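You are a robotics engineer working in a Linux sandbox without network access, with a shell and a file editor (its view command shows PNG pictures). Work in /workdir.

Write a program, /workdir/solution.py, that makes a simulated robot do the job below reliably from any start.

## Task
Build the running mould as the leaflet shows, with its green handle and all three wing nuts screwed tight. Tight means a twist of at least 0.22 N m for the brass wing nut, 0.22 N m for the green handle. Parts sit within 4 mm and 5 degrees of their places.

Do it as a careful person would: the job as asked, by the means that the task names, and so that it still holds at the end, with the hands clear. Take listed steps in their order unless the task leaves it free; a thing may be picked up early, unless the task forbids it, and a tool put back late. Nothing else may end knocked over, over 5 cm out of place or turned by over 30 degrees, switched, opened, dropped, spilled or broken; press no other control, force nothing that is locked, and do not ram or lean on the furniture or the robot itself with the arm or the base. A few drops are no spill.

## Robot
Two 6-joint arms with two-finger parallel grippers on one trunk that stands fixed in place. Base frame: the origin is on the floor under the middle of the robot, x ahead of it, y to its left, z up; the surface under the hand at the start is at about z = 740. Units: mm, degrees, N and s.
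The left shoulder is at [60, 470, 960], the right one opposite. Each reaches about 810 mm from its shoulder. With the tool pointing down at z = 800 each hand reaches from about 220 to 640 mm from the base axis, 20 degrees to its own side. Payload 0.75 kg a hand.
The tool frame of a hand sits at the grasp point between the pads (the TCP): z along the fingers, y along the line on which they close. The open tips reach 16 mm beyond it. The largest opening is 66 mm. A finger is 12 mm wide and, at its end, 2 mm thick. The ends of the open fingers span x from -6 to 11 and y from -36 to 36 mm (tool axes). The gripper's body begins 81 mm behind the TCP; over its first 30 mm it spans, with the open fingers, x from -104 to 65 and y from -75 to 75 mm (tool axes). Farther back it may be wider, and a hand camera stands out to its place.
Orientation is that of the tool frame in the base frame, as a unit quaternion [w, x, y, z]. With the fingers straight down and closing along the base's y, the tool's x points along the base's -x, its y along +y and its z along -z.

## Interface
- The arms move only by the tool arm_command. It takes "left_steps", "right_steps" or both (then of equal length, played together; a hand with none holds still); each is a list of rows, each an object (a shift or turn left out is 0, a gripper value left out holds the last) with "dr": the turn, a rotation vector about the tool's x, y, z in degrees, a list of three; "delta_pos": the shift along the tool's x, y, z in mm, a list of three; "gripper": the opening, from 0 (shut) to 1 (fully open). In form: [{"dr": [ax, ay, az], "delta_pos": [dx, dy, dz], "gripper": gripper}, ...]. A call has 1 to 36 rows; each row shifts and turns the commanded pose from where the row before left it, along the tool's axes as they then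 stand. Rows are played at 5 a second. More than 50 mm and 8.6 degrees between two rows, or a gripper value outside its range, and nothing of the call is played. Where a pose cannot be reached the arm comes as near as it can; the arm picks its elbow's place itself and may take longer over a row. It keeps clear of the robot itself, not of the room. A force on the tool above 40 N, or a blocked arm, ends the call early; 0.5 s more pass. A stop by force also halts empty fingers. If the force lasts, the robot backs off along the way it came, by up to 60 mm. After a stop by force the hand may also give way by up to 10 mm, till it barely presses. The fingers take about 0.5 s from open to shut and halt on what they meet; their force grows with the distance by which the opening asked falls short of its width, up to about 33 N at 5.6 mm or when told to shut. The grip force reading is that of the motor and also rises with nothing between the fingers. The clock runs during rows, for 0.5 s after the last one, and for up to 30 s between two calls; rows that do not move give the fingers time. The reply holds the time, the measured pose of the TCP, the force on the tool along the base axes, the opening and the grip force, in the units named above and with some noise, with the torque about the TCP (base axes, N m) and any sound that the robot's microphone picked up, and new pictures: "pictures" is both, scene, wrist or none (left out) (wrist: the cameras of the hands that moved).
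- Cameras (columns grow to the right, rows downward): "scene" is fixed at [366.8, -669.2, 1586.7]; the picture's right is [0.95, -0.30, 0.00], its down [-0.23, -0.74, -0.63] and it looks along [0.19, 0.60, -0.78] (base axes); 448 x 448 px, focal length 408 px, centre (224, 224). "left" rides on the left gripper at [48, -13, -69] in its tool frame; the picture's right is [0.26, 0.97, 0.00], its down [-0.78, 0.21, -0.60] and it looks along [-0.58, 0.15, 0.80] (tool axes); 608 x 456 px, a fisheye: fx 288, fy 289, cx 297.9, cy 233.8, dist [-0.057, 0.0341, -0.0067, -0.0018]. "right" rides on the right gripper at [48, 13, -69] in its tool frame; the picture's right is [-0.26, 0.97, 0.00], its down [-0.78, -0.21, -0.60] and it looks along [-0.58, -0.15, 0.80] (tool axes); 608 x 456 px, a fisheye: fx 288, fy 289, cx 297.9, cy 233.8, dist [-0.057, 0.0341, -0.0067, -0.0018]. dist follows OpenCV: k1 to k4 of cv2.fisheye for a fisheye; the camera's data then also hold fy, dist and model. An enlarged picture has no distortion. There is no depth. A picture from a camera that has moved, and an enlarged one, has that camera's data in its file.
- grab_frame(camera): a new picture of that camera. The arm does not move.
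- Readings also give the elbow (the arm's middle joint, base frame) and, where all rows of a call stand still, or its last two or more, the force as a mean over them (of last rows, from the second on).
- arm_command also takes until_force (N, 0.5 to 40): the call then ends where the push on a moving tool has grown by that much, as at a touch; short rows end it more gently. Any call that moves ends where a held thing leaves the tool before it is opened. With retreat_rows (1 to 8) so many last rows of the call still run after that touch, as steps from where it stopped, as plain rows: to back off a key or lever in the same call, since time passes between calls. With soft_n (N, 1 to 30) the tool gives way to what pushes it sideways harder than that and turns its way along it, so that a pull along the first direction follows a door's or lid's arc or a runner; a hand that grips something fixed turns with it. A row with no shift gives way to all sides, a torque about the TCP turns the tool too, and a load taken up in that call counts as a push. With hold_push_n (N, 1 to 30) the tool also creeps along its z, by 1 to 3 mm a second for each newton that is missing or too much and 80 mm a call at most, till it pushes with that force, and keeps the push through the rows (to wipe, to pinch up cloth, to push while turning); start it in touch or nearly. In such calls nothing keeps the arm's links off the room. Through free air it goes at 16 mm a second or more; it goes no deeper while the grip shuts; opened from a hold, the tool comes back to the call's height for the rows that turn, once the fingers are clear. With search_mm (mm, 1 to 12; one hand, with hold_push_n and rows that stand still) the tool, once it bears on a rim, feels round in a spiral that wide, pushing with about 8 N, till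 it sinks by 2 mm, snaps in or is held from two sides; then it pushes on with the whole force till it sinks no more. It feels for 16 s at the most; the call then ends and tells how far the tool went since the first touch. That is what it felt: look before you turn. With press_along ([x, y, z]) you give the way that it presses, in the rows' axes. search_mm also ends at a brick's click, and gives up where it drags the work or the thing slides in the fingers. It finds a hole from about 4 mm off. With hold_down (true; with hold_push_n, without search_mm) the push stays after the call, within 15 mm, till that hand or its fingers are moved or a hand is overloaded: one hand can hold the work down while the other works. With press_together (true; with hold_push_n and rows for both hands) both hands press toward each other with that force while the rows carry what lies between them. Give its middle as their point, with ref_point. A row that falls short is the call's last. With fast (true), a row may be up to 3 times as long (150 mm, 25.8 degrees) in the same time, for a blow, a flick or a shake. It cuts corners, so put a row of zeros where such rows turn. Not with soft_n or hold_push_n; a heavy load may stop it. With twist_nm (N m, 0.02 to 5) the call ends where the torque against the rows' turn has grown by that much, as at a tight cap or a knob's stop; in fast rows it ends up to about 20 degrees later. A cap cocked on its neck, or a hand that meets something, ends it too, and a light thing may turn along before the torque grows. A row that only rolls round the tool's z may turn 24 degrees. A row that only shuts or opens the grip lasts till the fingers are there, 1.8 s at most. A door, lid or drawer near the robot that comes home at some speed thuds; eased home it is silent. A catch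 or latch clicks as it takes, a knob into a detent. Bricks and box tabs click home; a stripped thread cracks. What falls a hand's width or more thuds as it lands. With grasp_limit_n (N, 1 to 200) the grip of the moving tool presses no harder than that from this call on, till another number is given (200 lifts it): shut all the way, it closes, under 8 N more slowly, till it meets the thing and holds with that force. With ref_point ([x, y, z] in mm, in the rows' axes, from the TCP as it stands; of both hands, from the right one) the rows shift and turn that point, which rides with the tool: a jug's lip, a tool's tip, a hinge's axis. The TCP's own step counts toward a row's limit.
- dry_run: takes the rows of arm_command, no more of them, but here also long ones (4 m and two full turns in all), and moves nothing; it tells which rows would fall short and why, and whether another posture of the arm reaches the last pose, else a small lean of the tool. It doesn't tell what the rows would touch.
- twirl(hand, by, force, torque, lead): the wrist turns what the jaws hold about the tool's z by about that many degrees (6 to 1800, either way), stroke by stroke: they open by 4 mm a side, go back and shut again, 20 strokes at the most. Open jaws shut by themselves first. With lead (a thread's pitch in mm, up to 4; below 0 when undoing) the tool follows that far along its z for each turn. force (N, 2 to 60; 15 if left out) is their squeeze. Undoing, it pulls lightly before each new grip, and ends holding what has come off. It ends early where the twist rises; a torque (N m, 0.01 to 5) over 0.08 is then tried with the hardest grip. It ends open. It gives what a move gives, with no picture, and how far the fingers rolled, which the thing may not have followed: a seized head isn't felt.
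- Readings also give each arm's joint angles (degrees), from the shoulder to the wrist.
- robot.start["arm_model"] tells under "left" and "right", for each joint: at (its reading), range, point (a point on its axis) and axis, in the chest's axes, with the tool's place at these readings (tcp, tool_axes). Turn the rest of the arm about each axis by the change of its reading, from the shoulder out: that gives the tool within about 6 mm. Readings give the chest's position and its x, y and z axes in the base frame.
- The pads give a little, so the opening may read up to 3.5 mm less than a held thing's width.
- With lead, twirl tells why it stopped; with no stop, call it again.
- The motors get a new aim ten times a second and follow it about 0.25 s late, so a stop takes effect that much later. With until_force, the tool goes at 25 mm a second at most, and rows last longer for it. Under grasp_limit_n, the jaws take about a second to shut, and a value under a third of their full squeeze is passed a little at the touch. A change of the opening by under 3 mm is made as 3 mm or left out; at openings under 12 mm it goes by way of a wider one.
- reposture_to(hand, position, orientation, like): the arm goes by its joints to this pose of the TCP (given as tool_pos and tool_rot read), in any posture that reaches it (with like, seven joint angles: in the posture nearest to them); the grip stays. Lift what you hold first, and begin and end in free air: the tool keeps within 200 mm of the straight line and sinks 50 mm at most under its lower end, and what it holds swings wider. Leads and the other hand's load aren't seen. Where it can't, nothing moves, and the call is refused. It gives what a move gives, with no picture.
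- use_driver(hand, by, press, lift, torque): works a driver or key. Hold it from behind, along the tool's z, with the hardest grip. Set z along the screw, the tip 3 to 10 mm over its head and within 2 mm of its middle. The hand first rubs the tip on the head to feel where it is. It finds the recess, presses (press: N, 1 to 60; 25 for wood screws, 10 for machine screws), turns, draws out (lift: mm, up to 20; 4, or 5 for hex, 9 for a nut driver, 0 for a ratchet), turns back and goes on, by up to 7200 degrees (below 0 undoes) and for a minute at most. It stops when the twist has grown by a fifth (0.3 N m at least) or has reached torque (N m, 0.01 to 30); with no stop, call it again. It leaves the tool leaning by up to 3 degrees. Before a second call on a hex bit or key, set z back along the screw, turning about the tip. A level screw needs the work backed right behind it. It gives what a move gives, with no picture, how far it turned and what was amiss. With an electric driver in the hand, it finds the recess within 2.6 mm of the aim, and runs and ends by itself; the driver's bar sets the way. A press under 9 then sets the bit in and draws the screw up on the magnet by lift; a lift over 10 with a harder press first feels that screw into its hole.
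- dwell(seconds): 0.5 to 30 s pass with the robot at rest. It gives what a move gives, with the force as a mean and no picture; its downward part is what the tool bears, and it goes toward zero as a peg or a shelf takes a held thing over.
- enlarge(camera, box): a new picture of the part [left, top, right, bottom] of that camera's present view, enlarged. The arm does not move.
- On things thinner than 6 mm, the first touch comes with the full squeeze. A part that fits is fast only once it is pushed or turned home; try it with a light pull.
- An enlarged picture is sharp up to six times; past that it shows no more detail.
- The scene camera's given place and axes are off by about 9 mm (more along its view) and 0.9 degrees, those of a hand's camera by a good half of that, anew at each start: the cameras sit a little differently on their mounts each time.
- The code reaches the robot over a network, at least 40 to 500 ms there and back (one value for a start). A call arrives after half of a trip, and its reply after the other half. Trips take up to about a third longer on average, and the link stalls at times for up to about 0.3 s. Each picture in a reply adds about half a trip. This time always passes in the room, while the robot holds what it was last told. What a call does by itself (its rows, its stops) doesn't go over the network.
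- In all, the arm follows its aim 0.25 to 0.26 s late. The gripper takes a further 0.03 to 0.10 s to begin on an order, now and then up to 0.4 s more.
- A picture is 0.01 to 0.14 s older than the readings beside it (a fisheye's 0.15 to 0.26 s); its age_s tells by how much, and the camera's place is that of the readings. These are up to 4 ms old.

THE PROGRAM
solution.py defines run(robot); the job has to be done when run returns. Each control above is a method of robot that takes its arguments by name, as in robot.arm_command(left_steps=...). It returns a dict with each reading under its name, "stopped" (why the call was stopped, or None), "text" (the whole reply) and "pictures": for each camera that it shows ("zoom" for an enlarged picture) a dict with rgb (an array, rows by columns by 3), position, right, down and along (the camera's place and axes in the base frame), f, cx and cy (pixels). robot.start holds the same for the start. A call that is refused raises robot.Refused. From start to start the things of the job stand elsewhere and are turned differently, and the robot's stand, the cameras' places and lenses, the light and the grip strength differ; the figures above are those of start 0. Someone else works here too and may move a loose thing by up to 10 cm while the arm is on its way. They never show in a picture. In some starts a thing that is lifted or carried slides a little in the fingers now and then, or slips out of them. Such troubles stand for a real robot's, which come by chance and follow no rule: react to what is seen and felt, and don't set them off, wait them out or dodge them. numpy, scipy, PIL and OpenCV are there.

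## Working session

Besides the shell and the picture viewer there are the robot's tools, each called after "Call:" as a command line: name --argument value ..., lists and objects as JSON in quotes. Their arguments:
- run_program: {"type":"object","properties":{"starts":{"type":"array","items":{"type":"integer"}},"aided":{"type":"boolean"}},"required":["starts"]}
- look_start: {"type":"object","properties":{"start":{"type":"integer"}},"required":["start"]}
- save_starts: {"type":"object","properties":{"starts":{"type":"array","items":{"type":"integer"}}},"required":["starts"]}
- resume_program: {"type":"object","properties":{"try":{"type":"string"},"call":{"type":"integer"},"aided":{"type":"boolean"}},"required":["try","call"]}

Start 0 reads:
t: 0.0
left_tool_pos: [343.7, 81.9, 1038.8]
left_tool_rot: [-0.008, 0.003, 1.0, 0.01]
left_force: [0.4, -1.1, 0.2]
left_wrist_torque: [0.01, -0.01, -0.01]
left_width: 65.9
left_grip_force: 0.1
left_joint angles: [53.8, 26.7, 0.0, 56.2, 0.1, 98.6, 53.5]
left_elbow: [171.0, 318.1, 1200.9]
right_tool_pos: [298.5, -190.2, 1081.1]
right_tool_rot: [-0.007, -0.003, 1.0, -0.008]
right_force: [0.0, 0.4, 0.2]
right_wrist_torque: [-0.01, -0.01, -0.02]
right_width: 65.9
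right_grip_force: 0.1
right_joint angles: [49.5, 2.5, 0.0, 82.9, 0.0, 95.7, 49.2]
right_elbow: [107.0, -415.1, 1256.9]
chest position: [-0.0, 0.1, 960.1]
chest axes: [[1.0, 0.0, 0.0], [0.0, 1.0, 0.0], [0.0, 0.0, 1.0]]
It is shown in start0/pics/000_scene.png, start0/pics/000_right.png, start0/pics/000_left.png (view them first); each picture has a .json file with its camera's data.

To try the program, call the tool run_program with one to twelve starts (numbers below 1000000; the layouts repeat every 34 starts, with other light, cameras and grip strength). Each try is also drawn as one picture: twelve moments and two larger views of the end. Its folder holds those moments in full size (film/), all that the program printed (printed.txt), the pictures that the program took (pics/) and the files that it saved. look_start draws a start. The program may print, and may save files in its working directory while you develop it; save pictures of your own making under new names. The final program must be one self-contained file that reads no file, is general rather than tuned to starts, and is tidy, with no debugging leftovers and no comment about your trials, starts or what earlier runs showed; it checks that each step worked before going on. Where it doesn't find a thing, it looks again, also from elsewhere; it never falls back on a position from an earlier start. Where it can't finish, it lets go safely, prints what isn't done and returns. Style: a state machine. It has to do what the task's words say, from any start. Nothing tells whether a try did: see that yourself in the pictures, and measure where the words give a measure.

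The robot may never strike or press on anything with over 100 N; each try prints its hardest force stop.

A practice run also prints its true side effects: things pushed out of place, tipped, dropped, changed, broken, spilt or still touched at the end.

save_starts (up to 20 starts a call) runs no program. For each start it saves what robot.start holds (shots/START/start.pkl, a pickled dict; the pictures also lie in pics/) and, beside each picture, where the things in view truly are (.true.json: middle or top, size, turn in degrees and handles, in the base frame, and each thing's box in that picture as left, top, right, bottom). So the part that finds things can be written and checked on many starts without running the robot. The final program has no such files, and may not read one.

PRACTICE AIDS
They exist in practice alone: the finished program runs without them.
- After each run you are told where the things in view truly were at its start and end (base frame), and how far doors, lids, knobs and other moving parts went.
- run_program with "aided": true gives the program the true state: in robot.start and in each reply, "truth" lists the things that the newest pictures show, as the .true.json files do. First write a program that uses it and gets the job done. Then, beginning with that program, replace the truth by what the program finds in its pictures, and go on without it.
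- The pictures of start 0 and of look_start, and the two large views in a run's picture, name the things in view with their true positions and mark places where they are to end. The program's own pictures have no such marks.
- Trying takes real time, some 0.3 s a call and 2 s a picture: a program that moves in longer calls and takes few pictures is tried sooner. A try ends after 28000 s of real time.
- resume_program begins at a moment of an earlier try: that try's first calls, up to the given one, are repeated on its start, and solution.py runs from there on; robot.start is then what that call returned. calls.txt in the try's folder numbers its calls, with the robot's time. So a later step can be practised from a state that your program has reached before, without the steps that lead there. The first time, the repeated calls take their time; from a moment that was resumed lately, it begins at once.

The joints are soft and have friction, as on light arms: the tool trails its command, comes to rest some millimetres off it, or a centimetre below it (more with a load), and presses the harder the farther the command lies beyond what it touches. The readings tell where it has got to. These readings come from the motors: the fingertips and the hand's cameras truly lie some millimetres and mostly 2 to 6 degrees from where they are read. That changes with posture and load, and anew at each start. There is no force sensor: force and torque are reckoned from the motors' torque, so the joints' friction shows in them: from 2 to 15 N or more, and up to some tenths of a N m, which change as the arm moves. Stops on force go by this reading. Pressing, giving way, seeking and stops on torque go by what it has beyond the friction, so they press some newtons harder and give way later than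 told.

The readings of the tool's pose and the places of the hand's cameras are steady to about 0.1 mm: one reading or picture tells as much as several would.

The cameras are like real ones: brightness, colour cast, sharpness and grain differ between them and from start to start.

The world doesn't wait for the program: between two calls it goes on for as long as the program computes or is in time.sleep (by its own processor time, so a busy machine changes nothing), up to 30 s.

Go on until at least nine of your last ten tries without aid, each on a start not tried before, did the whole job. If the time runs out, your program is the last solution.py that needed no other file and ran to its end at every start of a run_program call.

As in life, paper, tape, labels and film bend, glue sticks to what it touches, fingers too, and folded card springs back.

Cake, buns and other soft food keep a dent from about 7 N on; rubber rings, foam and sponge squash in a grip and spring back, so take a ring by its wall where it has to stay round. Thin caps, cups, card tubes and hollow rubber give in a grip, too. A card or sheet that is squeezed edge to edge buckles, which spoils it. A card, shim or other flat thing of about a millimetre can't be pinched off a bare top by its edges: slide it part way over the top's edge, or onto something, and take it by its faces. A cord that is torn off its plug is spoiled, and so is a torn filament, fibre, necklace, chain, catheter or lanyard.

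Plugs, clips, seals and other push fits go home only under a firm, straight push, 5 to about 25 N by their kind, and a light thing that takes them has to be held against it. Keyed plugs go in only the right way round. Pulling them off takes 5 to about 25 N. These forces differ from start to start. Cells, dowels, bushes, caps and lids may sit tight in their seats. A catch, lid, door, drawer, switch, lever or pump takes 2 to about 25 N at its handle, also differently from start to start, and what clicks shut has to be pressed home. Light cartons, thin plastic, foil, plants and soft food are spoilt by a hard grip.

```bash
cd /workdir; ls -laR . | head -50; cat start0/pics/*.json; nproc; free -g; python3 -c "import cv2, numpy, scipy; print(cv2.__version__, numpy.__version__, scipy.__version__)"; pip list 2>/dev/null
```

```text
.:
total 16
drwxr-xr-x  4 agent agent 4096 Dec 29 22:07 .
drwxr-xr-x 22 root  root  4096 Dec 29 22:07 ..
drwxr-xr-x  2 agent agent 4096 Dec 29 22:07 pics
drwxr-xr-x  3 agent agent 4096 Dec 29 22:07 start0

./pics:
total 8
drwxr-xr-x 2 agent agent 4096 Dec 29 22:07 .
drwxr-xr-x 4 agent agent 4096 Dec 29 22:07 ..

./start0:
total 12
drwxr-xr-x 3 agent agent 4096 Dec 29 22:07 .
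drwxr-xr-x 4 agent agent 4096 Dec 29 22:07 ..
drwxr-xr-x 2 agent agent 4096 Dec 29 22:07 pics

./start0/pics:
total 1104
drwxr-xr-x 2 agent agent   4096 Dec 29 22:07 .
drwxr-xr-x 3 agent agent   4096 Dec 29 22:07 ..
-rw-r--r-- 1 agent agent    271 Jan  1  1970 000_left.json
-rw-r--r-- 1 agent agent 380029 Jan  1  1970 000_left.png
-rw-r--r-- 1 agent agent    275 Jan  1  1970 000_right.json
-rw-r--r-- 1 agent agent 417514 Jan  1  1970 000_right.png
-rw-r--r-- 1 agent agent    196 Jan  1  1970 000_scene.json
-rw-r--r-- 1 agent agent 307734 Jan  1  1970 000_scene.png
{"position": [296.8, 67.4, 1108.5], "right": [-0.2501, 0.968, 0.0221], "down": [0.7866, 0.1899, 0.5874], "along": [0.5644, 0.1643, -0.8089], "f": 288.0, "cx": 297.9, "cy": 233.8, "fy": 289.0, "dist": [-0.057, 0.0341, -0.0067, -0.0018], "model": "fisheye", "age_s": 0.176}{"position": [252.0, -177.0, 1151.1], "right": [0.2518, 0.9676, -0.019], "down": [0.7851, -0.1927, 0.5886], "along": [0.5659, -0.1631, -0.8082], "f": 288.0, "cx": 297.9, "cy": 233.8, "fy": 289.0, "dist": [-0.057, 0.0341, -0.0067, -0.0018], "model": "fisheye", "age_s": 0.186}{"position": [366.8, -669.2, 1586.7], "right": [0.9542, -0.2991, 0.0], "down": [-0.2332, -0.744, -0.6262], "along": [0.1873, 0.5975, -0.7797], "f": 407.5, "cx": 224.0, "cy": 224.0, "age_s": 0.107}2
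               total        used        free      shared  buff/cache   available
Mem:               3           0           3           0           0           3
Swap:              0           0           0
4.12.0 2.3.5 1.16.1
```

View /workdir/start0/pics/000_scene.png

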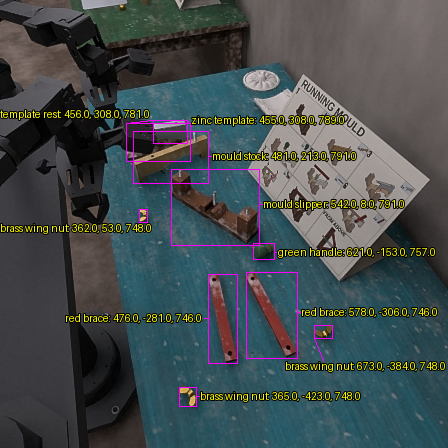

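View /workdir/start0/pics/000_right.png

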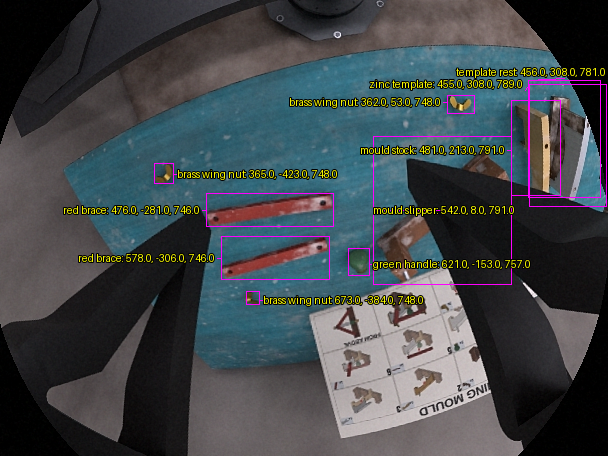

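View /workdir/start0/pics/000_left.png

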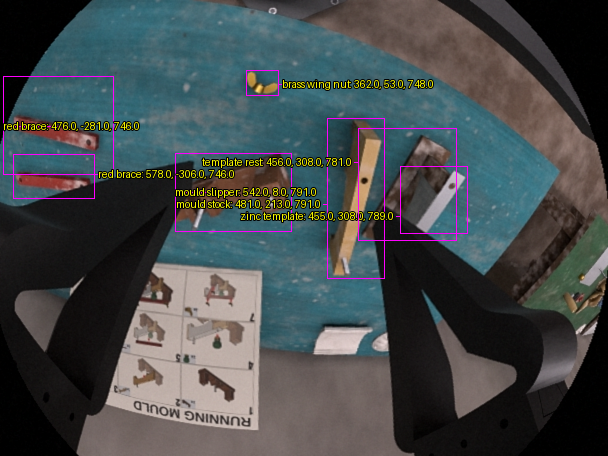

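```bash
cd /workdir; cat > solution.py <<'EOF'
import numpy as np
from PIL import Image
def run(robot):
    print({k:(v if k!='pictures' else None) for k,v in robot.start.items()})
    print([m for m in dir(robot) if not m.startswith('_')])
    for i,box in enumerate([[220,70,435,285],[250,90,330,170],[290,110,370,190],[330,140,410,220],[220,130,300,210],[260,160,340,240],[300,190,380,270],[160,160,270,260],[120,110,220,190],[200,265,310,375]]):
        r=robot.enlarge(camera='scene',box=box)
        p=r['pictures']['zoom']
        print({k:(v if k!='rgb' else v.shape) for k,v in p.items()})
    print(r['text'])
    r=robot.enlarge(camera='right',box=[300,260,490,445])
    r=robot.enlarge(camera='left',box=[100,255,280,435])
EOF
```

```text
(no output)
```

Call:
run_program --starts '[0]' --aided true

```text
start 0: the program ran to its end; ended at 4 s after 12 calls; force stops 0; side effects: none; picture: runs/001_start0/film.png
truly, at the start (base frame, mm): mould slipper middle [542.0, 8.0, 791.0], turned -57.0 degrees; mould stock middle [481.0, 213.0, 791.0], turned -78.0 degrees; zinc template middle [455.0, 308.0, 789.0], turned -93.0 degrees; red brace middle [476.0, -281.0, 746.0], turned 84.0 degrees; red brace middle [578.0, -306.0, 746.0], turned 95.0 degrees; green handle middle [621.0, -153.0, 757.0], turned 7.0 degrees; brass wing nut middle [362.0, 53.0, 748.0], turned -103.0 degrees; brass wing nut middle [365.0, -423.0, 748.0], turned -66.0 degrees; brass wing nut middle [673.0, -384.0, 748.0], turned -175.0 degrees; template rest middle [456.0, 308.0, 781.0], turned -93.0 degrees
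truly, at the end (base frame, mm): mould slipper middle [542.0, 8.0, 791.0], turned -57.0 degrees; mould stock middle [481.0, 213.0, 791.0], turned -78.0 degrees; zinc template middle [455.0, 308.0, 789.0], turned -93.0 degrees; red brace middle [476.0, -281.0, 746.0], turned 84.0 degrees; red brace middle [578.0, -306.0, 746.0], turned 95.0 degrees; green handle middle [621.0, -153.0, 757.0], turned 7.0 degrees; brass wing nut middle [362.0, 53.0, 748.0], turned -103.0 degrees; brass wing nut middle [365.0, -423.0, 748.0], turned -66.0 degrees; brass wing nut middle [673.0, -384.0, 748.0], turned -175.0 degrees; template rest middle [456.0, 308.0, 781.0], turned -93.0 degrees
.744 , -0.6262]), 'along': array([ 0.1873,  0.5975, -0.7797]), 'f': 849.1, 'cx': 8.3, 'cy': 320.9, 'age_s': 0.134, 'rgb': (448, 448, 3)}
{'position': array([ 366.8, -669.2, 1586.7]), 'right': array([ 0.9542, -0.2991,  0.    ]), 'down': array([-0.2332, -0.744 , -0.6262]), 'along': array([ 0.1873,  0.5975, -0.7797]), 'f': 2281.8, 'cx': -145.6, 'cy': 750.4, 'age_s': 0.127, 'rgb': (448, 448, 3)}
{'position': array([ 366.8, -669.2, 1586.7]), 'right': array([ 0.9542, -0.2991,  0.    ]), 'down': array([-0.2332, -0.744 , -0.6262]), 'along': array([ 0.1873,  0.5975, -0.7797]), 'f': 2281.8, 'cx': -369.6, 'cy': 638.4, 'age_s': 0.128, 'rgb': (448, 448, 3)}
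{'position': array([ 366.8, -669.2, 1586.7]), 'right': array([ 0.9542, -0.2991,  0.    ]), 'down': array([-0.2332, -0.744 , -0.6262]), 'along': array([ 0.1873,  0.5975, -0.7797]), 'f': 2281.8, 'cx': -593.6, 'cy': 470.4, 'age_s': 0.111, 'rgb': (448, 448, 3)}
{'position': array([ 366.8, -669.2, 1586.7]), 'right': array([ 0.9542, -0.2991,  0.    ]), 'down': array([-0.2332, -0.744 , -0.6262]), 'along': array([ 0.1873,  0.5975, -0.7797]), 'f': 2281.8, 'cx': 22.4, 'cy': 526.4, 'age_s': 0.128, 'rgb': (448, 448, 3)}
{'position': array([ 366.8, -669.2, 1586.7]), 'right': array([ 0.9542, -0.2991,  0.    ]), 'down': array([-0.2332, -0.744 , -0.6262]), 'along': array([ 0.1873,  0.5975, -0.7797]), 'f': 2281.8, 'cx': -201.6, 'cy': 358.4, 'age_s': 0.128, 'rgb': (448, 448, 3)}
{'position': array([ 366.8, -669.2, 1586.7]), 'right': array([ 0.9542, -0.2991,  0.    ]), 'down': array([-0.2332, -0.744 , -0.6262]), 'along': array([ 0.1873,  0.5975, -0.7797]), 'f': 2281.8, 'cx': -425.6, 'cy': 190.4, 'age_s': 0.135, 'rgb': (448, 448, 3)}
{'position': array([ 366.8, -669.2, 1586.7]), 'right': array([ 0.9542, -0.2991,  0.    ]), 'down': array([-0.2332, -0.744 , -0.6262]), 'along': array([ 0.1873,  0.5975, -0.7797]), 'f': 1659.5, 'cx': 260.7, 'cy': 281.0, 'age_s': 0.129, 'rgb': (448, 448, 3)}
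{'position': array([ 366.8, -669.2, 1586.7]), 'right': array([ 0.9542, -0.2991,  0.    ]), 'down': array([-0.2332, -0.744 , -0.6262]), 'along': array([ 0.1873,  0.5975, -0.7797]), 'f': 1825.5, 'cx': 465.9, 'cy': 555.5, 'age_s': 0.126, 'rgb': (448, 448, 3)}
{'position': array([ 366.8, -669.2, 1586.7]), 'right': array([ 0.9542, -0.2991,  0.    ]), 'down': array([-0.2332, -0.744 , -0.6262]), 'along': array([ 0.1873,  0.5975, -0.7797]), 'f': 1659.5, 'cx': 97.7, 'cy': -167.0, 'age_s': 0.126, 'rgb': (448, 448, 3)}
4.07 times; it has an f, cx and cy of its own
```

Call:
save_starts --starts '[0,1,2,3,4,5,6,7,8,9,10,11,12,13,14,15,16,17,18,19]'

```text
shots/0: start.pkl, pics/000_scene.true.json, pics/000_right.true.json, pics/000_left.true.json
shots/1: start.pkl, pics/000_scene.true.json, pics/000_right.true.json, pics/000_left.true.json
shots/2: start.pkl, pics/000_scene.true.json, pics/000_right.true.json, pics/000_left.true.json
shots/3: start.pkl, pics/000_scene.true.json, pics/000_right.true.json, pics/000_left.true.json
shots/4: start.pkl, pics/000_scene.true.json, pics/000_right.true.json, pics/000_left.true.json
shots/5: start.pkl, pics/000_scene.true.json, pics/000_right.true.json, pics/000_left.true.json
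shots/6: start.pkl, pics/000_scene.true.json, pics/000_right.true.json, pics/000_left.true.json
shots/7: start.pkl, pics/000_scene.true.json, pics/000_right.true.json, pics/000_left.true.json
shots/8: start.pkl, pics/000_scene.true.json, pics/000_right.true.json, pics/000_left.true.json
shots/9: start.pkl, pics/000_scene.true.json, pics/000_right.true.json, pics/000_left.true.json
shots/10: start.pkl, pics/000_scene.true.json, pics/000_right.true.json, pics/000_left.true.json
shots/11: start.pkl, pics/000_scene.true.json, pics/000_right.true.json, pics/000_left.true.json
shots/12: start.pkl, pics/000_scene.true.json, pics/000_right.true.json, pics/000_left.true.json
shots/13: start.pkl, pics/000_scene.true.json, pics/000_right.true.json, pics/000_left.true.json
shots/14: start.pkl, pics/000_scene.true.json, pics/000_right.true.json, pics/000_left.true.json
shots/15: start.pkl, pics/000_scene.true.json, pics/000_right.true.json, pics/000_left.true.json
shots/16: start.pkl, pics/000_scene.true.json, pics/000_right.true.json, pics/000_left.true.json
shots/17: start.pkl, pics/000_scene.true.json, pics/000_right.true.json, pics/000_left.true.json
shots/18: start.pkl, pics/000_scene.true.json, pics/000_right.true.json, pics/000_left.true.json
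shots/19: start.pkl, pics/000_scene.true.json, pics/000_right.true.json, pics/000_left.true.json
```

```bash
cd /workdir; ls -R runs/001_start0 | head -80; cat runs/001_start0/printed.txt | head -c 9000; cat runs/001_start0/calls.txt; cat shots/0/pics/000_scene.true.json
```

```text
runs/001_start0:
calls.txt
film
film.png
pics
printed.txt
solution.py

runs/001_start0/film:
00_0s.png
01_0s.png
02_0s.png
03_0s.png
04_0s.png
05_0s.png
06_4s.png
07_4s.png
08_4s.png
09_4s.png
10_4s.png
11_4s.png

runs/001_start0/pics:
000_left.json
000_left.png
000_right.json
000_right.png
000_scene.json
000_scene.png
001_zoom.json
001_zoom.png
002_zoom.json
002_zoom.png
003_zoom.json
003_zoom.png
004_zoom.json
004_zoom.png
005_zoom.json
005_zoom.png
006_zoom.json
006_zoom.png
007_zoom.json
007_zoom.png
008_zoom.json
008_zoom.png
009_zoom.json
009_zoom.png
010_zoom.json
010_zoom.png
011_zoom.json
011_zoom.png
012_zoom.json
012_zoom.png
{'stopped': None, 'text': 't: 0.0\nleft_tool_pos: [343.7, 81.9, 1038.8]\nleft_tool_rot: [-0.008, 0.003, 1.0, 0.01]\nleft_force: [0.4, -1.1, 0.2]\nleft_wrist_torque: [0.01, -0.01, -0.01]\nleft_width: 65.9\nleft_grip_force: 0.1\nleft_joint angles: [53.8, 26.7, 0.0, 56.2, 0.1, 98.6, 53.5]\nleft_elbow: [171.0, 318.1, 1200.9]\nright_tool_pos: [298.5, -190.2, 1081.1]\nright_tool_rot: [-0.007, -0.003, 1.0, -0.008]\nright_force: [0.0, 0.4, 0.2]\nright_wrist_torque: [-0.01, -0.01, -0.02]\nright_width: 65.9\nright_grip_force: 0.1\nright_joint angles: [49.5, 2.5, 0.0, 82.9, 0.0, 95.7, 49.2]\nright_elbow: [107.0, -415.1, 1256.9]\nchest position: [-0.0, 0.1, 960.1]\nchest axes: [[1.0, 0.0, 0.0], [0.0, 1.0, 0.0], [0.0, 0.0, 1.0]]', 't': 0.0, 'left_tool_pos': [343.7, 81.9, 1038.8], 'left_tool_rot': [-0.008, 0.003, 1.0, 0.01], 'left_force': [0.4, -1.1, 0.2], 'left_wrist_torque':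 [0.01, -0.01, -0.01], 'left_width': 65.9, 'left_grip_force': 0.1, 'left_joint angles': [53.8, 26.7, 0.0, 56.2, 0.1, 98.6, 53.5], 'left_elbow': [171.0, 318.1, 1200.9], 'right_tool_pos': [298.5, -190.2, 1081.1], 'right_tool_rot': [-0.007, -0.003, 1.0, -0.008], 'right_force': [0.0, 0.4, 0.2], 'right_wrist_torque': [-0.01, -0.01, -0.02], 'right_width': 65.9, 'right_grip_force': 0.1, 'right_joint angles': [49.5, 2.5, 0.0, 82.9, 0.0, 95.7, 49.2], 'right_elbow': [107.0, -415.1, 1256.9], 'chest position': [-0.0, 0.1, 960.1], 'chest axes': [[1.0, 0.0, 0.0], [0.0, 1.0, 0.0], [0.0, 0.0, 1.0]], 'truth': [{'name': 'mould slipper', 'centre': [542.0, 8.0, 791.0], 'size': [260.0, 50.0, 103.0], 'yaw': -57.0, 'tilt': 0, 'foot_top_z': [740.0, 843.0]}, {'name': 'mould stock', 'centre': [481.0, 213.0, 791.0], 'size': [18.0, 221.0, 103.0], 'yaw': -78.0, 'tilt': 0, 'foot_top_z': [740.0, 843.0]}, {'name': 'zinc template', 'centre': [455.0, 308.0, 789.0], 'size': [23.0, 177.0, 70.0], 'yaw': -93.0, 'tilt': 0, 'foot_top_z': [754.0, 824.0]}, {'name': 'red brace', 'centre': [476.0, -281.0, 746.0], 'size': [206.0, 24.0, 12.0], 'yaw': 84.0, 'tilt': 0, 'foot_top_z': [740.0, 752.0]}, {'name': 'red brace', 'centre': [578.0, -306.0, 746.0], 'size': [206.0, 24.0, 12.0], 'yaw': 95.0, 'tilt': 0, 'foot_top_z': [740.0, 752.0]}, {'name': 'green handle', 'centre': [621.0, -153.0, 757.0], 'size': [36.0, 36.0, 44.0], 'yaw': 7.0, 'tilt': 77, 'foot_top_z': [734.0, 779.0]}, {'name': 'brass wing nut', 'centre': [362.0, 53.0, 748.0], 'size': [41.0, 15.0, 19.0], 'yaw': -103.0, 'tilt': 90, 'foot_top_z': [740.0, 755.0]}, {'name': 'brass wing nut', 'centre': [365.0, -423.0, 748.0], 'size': [41.0, 15.0, 19.0], 'yaw': -66.0, 'tilt': 90, 'foot_top_z': [740.0, 755.0]}, {'name': 'brass wing nut', 'centre': [673.0, -384.0, 748.0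], 'size': [41.0, 15.0, 19.0], 'yaw': -175.0, 'tilt': 90, 'foot_top_z': [740.0, 755.0]}, {'name': 'template rest', 'centre': [456.0, 308.0, 781.0], 'size': [60.0, 195.0, 82.0], 'yaw': -93.0, 'tilt': 0, 'foot_top_z': [740.0, 822.0]}], 'pictures': None, 'arm_model': {'left': {'at': [53.82, 26.69, 0.0, 56.18, 0.1, 98.58, 53.47], 'range': [[-175.0, 175.0], [-104.0, 70.0], [0.0, 0.0], [2.0, 178.0], [-175.0, 175.0], [-105.0, 126.0], [-175.0, 175.0]], 'point': [[60.0, 470.0, -48.1], [60.0, 470.0, 0.0], [60.0, 470.0, 0.0], [170.9, 318.3, 241.3], [288.1, 158.1, 266.1], [346.7, 78.0, 278.5], [345.0, 80.0, 173.8]], 'axis': [[0.0, 0.0, -1.0], [0.8072, 0.5903, 0.0], [0.0, 0.0, 0.0], [0.8072, 0.5903, 0.0], [-0.5857, 0.8009, -0.1241], [0.8073, 0.5901, -0.0017], [0.0162, -0.0194, 0.9997]], 'slides': [False, False, False, False, False, False, False], 'tcp': [343.5, 81.9, 78.9], 'tool_axes': [[-0.9999, 0.0055, 0.0156], [0.0058, 0.9998, 0.0193], [-0.0154, 0.0194, -0.9997]]}, 'right': {'at': [49.54, 2.52, 0.0, 82.94, 0.05, 95.73, 49.24], 'range': [[-175.0, 175.0], [-104.0, 70.0], [0.0, 0.0], [2.0, 178.0], [-175.0, 175.0], [-105.0, 126.0], [-175.0, 175.0]], 'point': [[60.0, -470.0, -48.0], [60.0, -470.0, 0.0], [60.0, -470.0, 0.0], [107.2, -414.7, 297.1], [236.6, -263.0, 312.9], [301.3, -187.1, 320.8], [299.8, -188.7, 216.1]], 'axis': [[0.0, 0.0, 1.0], [-0.7608, 0.6489, 0.0], [0.0, 0.0, 0.0], [-0.7608, 0.6489, 0.0], [0.6469, 0.7585, 0.0792], [-0.7609, 0.6489, 0.0009], [-0.0141, -0.0152, -0.9998]], 'slides': [False, False, False, False, False, False, False], 'tcp': [298.5, -190.2, 121.1], 'tool_axes': [[-0.9999, -0.0044, 0.0133], [-0.0046, 0.9999, -0.0151], [-0.0133, -0.0152, -0.9998]]}}}
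['Refused', 'start']
{'position': array([ 366.8, -669.2, 1586.7]), 'right': array([ 0.9542, -0.2991,  0.    ]), 'down': array([-0.2332, -0.744 , -0.6262]), 'along': array([ 0.1873,  0.5975, -0.7797]), 'f': 849.1, 'cx': 8.3, 'cy': 320.9, 'age_s': 0.134, 'rgb': (448, 448, 3)}
{'position': array([ 366.8, -669.2, 1586.7]), 'right': array([ 0.9542, -0.2991,  0.    ]), 'down': array([-0.2332, -0.744 , -0.6262]), 'along': array([ 0.1873,  0.5975, -0.7797]), 'f': 2281.8, 'cx': -145.6, 'cy': 750.4, 'age_s': 0.127, 'rgb': (448, 448, 3)}
{'position': array([ 366.8, -669.2, 1586.7]), 'right': array([ 0.9542, -0.2991,  0.    ]), 'down': array([-0.2332, -0.744 , -0.6262]), 'along': array([ 0.1873,  0.5975, -0.7797]), 'f': 2281.8, 'cx': -369.6, 'cy': 638.4, 'age_s': 0.128, 'rgb': (448, 448, 3)}
{'position': array([ 366.8, -669.2, 1586.7]), 'right': array([ 0.9542, -0.2991,  0.    ]), 'down': array([-0.2332, -0.744 , -0.6262]), 'along': array([ 0.1873,  0.5975, -0.7797]), 'f': 2281.8, 'cx': -593.6, 'cy': 470.4, 'age_s': 0.111, 'rgb': (448, 448, 3)}
{'position': array([ 366.8, -669.2, 1586.7]), 'right': array([ 0.9542, -0.2991,  0.    ]), 'down': array([-0.2332, -0.744 , -0.6262]), 'along': array([ 0.1873,  0.5975, -0.7797]), 'f': 2281.8, 'cx': 22.4, 'cy': 526.4, 'age_s': 0.128, 'rgb': (448, 448, 3)}
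{'position': array([ 366.8, -669.2, 1586.7]), 'right': array([ 0.9542, -0.2991,  0.    ]), 'down': array([-0.2332, -0.744 , -0.6262]), 'along': array([ 0.1873,  0.5975, -0.7797]), 'f': 2281.8, 'cx': -201.6, 'cy': 358.4, 'age_s': 0.128, 'rgb': (448, 448, 3)}
{'position': array([ 366.8, -669.2, 1586.7]), 'right': array([ 0.9542, -0.2991,  0.    ]), 'down': array([-0.2332, -0.744 , -0.6262]), 'along': array([ 0.1873,  0.5975, -0.7797]), 'f': 2281.8, 'cx': -425.6, 'cy': 190.4, 'age_s': 0.135, 'rgb': (448, 448, 3)}
{'position': array([ 366.8, -669.2, 1586.7]), 'right': array([ 0.9542, -0.2991,  0.    ]), 'down': array([-0.2332, -0.744 , -0.6262]), 'along': array([ 0.1873,  0.5975, -0.7797]), 'f': 1659.5, 'cx': 260.7, 'cy': 281.0, 'age_s': 0.129, 'rgb': (448, 448, 3)}
{'position': array([ 366.8, -669.2, 1586.7]), 'right': array([ 0.9542, -0.2991,  0.    ]), 'down': array([-0.2332, -0.744 , -0.6262]), 'along': array([ 0.1873,  0.5975, -0.7797]), 'f': 1825.5, 'cx': 465.9, 'cy': 555.5, 'age_s': 0.126, 'rgb': (448, 448, 3)}
{'position': array([ 366.8, -669.2, 1586.7]), 'right': array([ 0.9542, -0.2991,  0.    ]), 'down': array([-0.2332, -0.744 , -0.6262]), 'along': array([ 0.1873,  0.5975, -0.7797]), 'f': 1659.5, 'cx': 97.7, 'cy': -167.0, 'age_s': 0.126, 'rgb': (448, 448, 3)}
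4.07 times; it has an f, cx and cy of its own
1 0.2 s enlarge
2 0.5 s enlarge
3 0.9 s enlarge
4 1.3 s enlarge
5 1.6 s enlarge
6 2.0 s enlarge
7 2.4 s enlarge
8 2.7 s enlarge
9 3.0 s enlarge
10 3.5 s enlarge
11 3.8 s enlarge
12 4.2 s enlarge
{"time_s": 0.0, "things": [{"name": "mould slipper", "centre": [542.0, 8.0, 791.0], "size": [260.0, 50.0, 103.0], "yaw": -57.0, "tilt": 0, "foot_top_z": [740.0, 843.0], "box": [171, 169, 259, 245]}, {"name": "mould stock", "centre": [481.0, 213.0, 791.0], "size": [18.0, 221.0, 103.0], "yaw": -78.0, "tilt": 0, "foot_top_z": [740.0, 843.0], "box": [133, 131, 208, 183]}, {"name": "zinc template", "centre": [455.0, 308.0, 789.0], "size": [23.0, 177.0, 70.0], "yaw": -93.0, "tilt": 0, "foot_top_z": [754.0, 824.0], "box": [153, 120, 187, 143]}, {"name": "red brace", "centre": [476.0, -281.0, 746.0], "size": [206.0, 24.0, 12.0], "yaw": 84.0, "tilt": 0, "foot_top_z": [740.0, 752.0], "box": [208, 274, 237, 363]}, {"name": "red brace", "centre": [578.0, -306.0, 746.0], "size": [206.0, 24.0, 12.0], "yaw": 95.0, "tilt": 0, "foot_top_z": [740.0, 752.0], "box": [246, 272, 297, 358]}, {"name": "green handle", "centre": [621.0, -153.0, 757.0], "size": [36.0, 36.0, 44.0], "yaw": 7.0, "tilt": 77, "foot_top_z": [734.0, 779.0], "box": [253, 243, 274, 259]}, {"name": "brass wing nut", "centre": [362.0, 53.0, 748.0], "size": [41.0, 15.0, 19.0], "yaw": -103.0, "tilt": 90, "foot_top_z": [740.0, 755.0], "box": [139, 209, 147, 222]}, {"name": "brass wing nut", "centre": [365.0, -423.0, 748.0], "size": [41.0, 15.0, 19.0], "yaw": -66.0, "tilt": 90, "foot_top_z": [740.0, 755.0], "box": [179, 387, 196, 406]}, {"name": "brass wing nut", "centre": [673.0, -384.0, 748.0], "size": [41.0, 15.0, 19.0], "yaw": -175.0, "tilt": 90, "foot_top_z": [740.0, 755.0], "box": [314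, 325, 332, 338]}, {"name": "template rest", "centre": [456.0, 308.0, 781.0], "size": [60.0, 195.0, 82.0], "yaw": -93.0, "tilt": 0, "foot_top_z": [740.0, 822.0], "box": [126, 123, 190, 161]}]}
```

```bash
cd /workdir; mkdir -p tmp; cat > mont.py <<'EOF'
import sys
from PIL import Image, ImageDraw
def mont(files,out,cols=3,scale=1.0,label=True):
    ims=[Image.open(f).convert('RGB') for f in files]
    ims=[im.resize((int(im.width*scale),int(im.height*scale)),Image.LANCZOS) for im in ims]
    w=max(i.width for i in ims);h=max(i.height for i in ims)
    rows=(len(ims)+cols-1)//cols
    M=Image.new('RGB',(w*cols,h*rows))
    for k,im in enumerate(ims):
        M.paste(im,((k%cols)*w,(k//cols)*h))
        if label: ImageDraw.Draw(M).text(((k%cols)*w+3,(k//cols)*h+3),'/'.join(files[k].split('/')[-3:]),fill=(255,255,0))
    M.save(out)
if __name__=='__main__':
    mont(sys.argv[4:],sys.argv[1],int(sys.argv[2]),float(sys.argv[3]))
EOF
python3 mont.py tmp/a.png 3 1 runs/001_start0/pics/00[1-9]_zoom.png;python3 mont.py tmp/b.png 3 1 runs/001_start0/pics/01[0-2]_zoom.png
```

```text
(no output)
```

View /workdir/tmp/a.png

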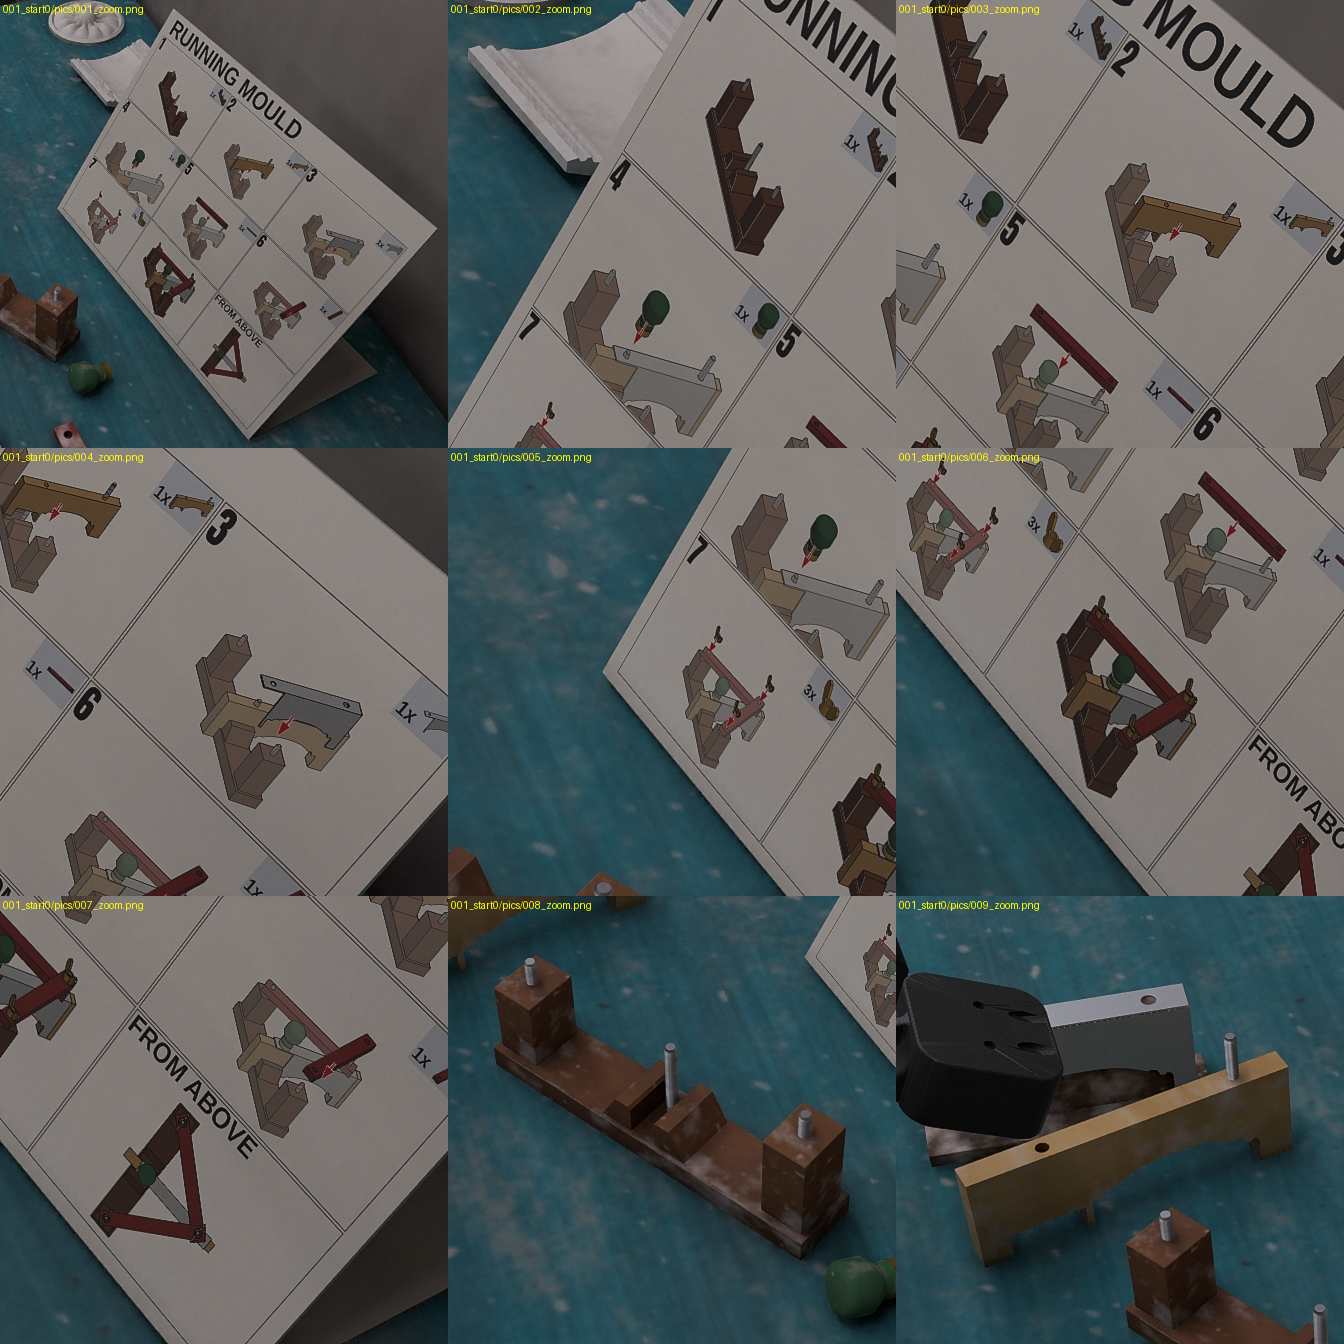

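View /workdir/tmp/b.png

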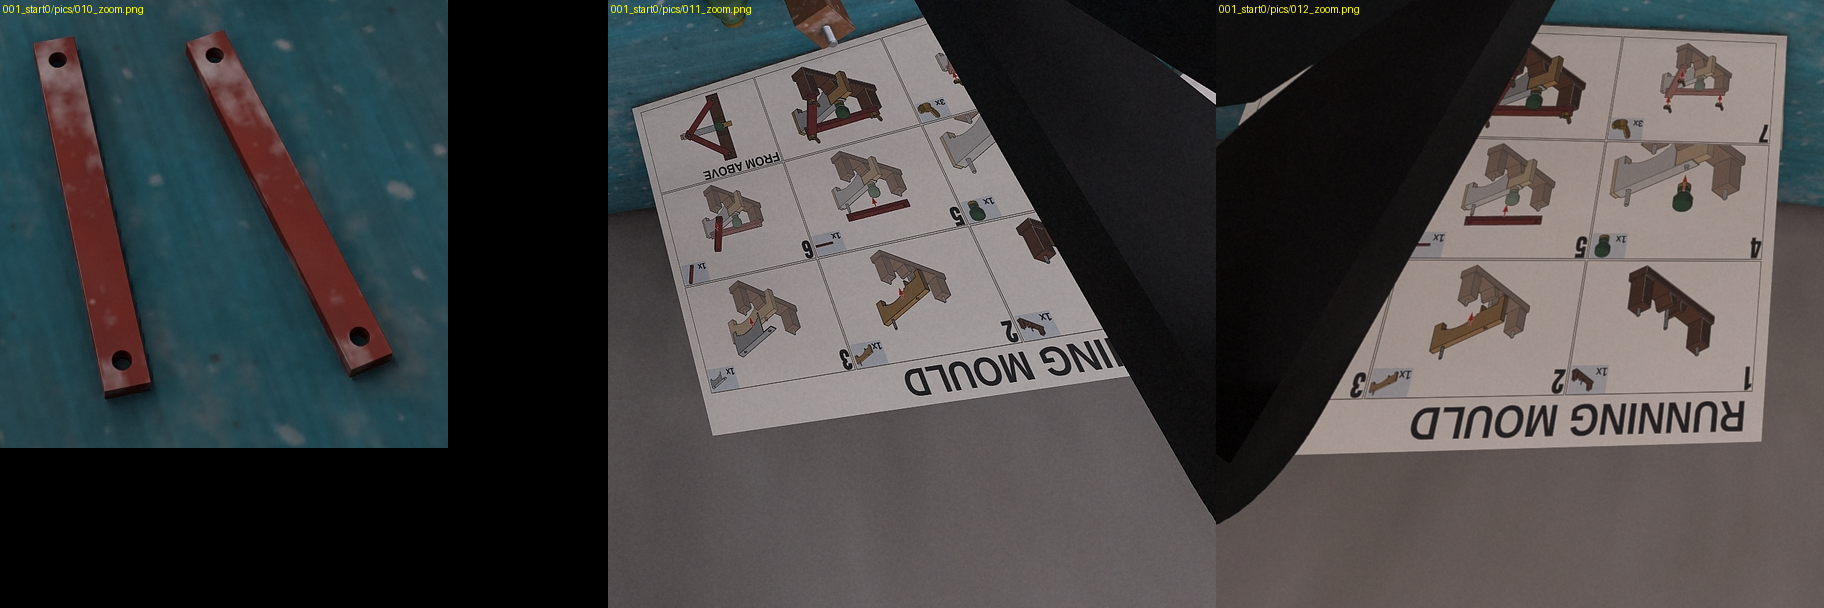

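Call:
save_starts --starts '[20,21,22,23,24,25,26,27,28,29,30,31,32,33]'

```text
shots/20: start.pkl, pics/000_scene.true.json, pics/000_right.true.json, pics/000_left.true.json
shots/21: start.pkl, pics/000_scene.true.json, pics/000_right.true.json, pics/000_left.true.json
shots/22: start.pkl, pics/000_scene.true.json, pics/000_right.true.json, pics/000_left.true.json
shots/23: start.pkl, pics/000_scene.true.json, pics/000_right.true.json, pics/000_left.true.json
shots/24: start.pkl, pics/000_scene.true.json, pics/000_right.true.json, pics/000_left.true.json
shots/25: start.pkl, pics/000_scene.true.json, pics/000_right.true.json, pics/000_left.true.json
shots/26: start.pkl, pics/000_scene.true.json, pics/000_right.true.json, pics/000_left.true.json
shots/27: start.pkl, pics/000_scene.true.json, pics/000_right.true.json, pics/000_left.true.json
shots/28: start.pkl, pics/000_scene.true.json, pics/000_right.true.json, pics/000_left.true.json
shots/29: start.pkl, pics/000_scene.true.json, pics/000_right.true.json, pics/000_left.true.json
shots/30: start.pkl, pics/000_scene.true.json, pics/000_right.true.json, pics/000_left.true.json
shots/31: start.pkl, pics/000_scene.true.json, pics/000_right.true.json, pics/000_left.true.json
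shots/32: start.pkl, pics/000_scene.true.json, pics/000_right.true.json, pics/000_left.true.json
shots/33: start.pkl, pics/000_scene.true.json, pics/000_right.true.json, pics/000_left.true.json
```

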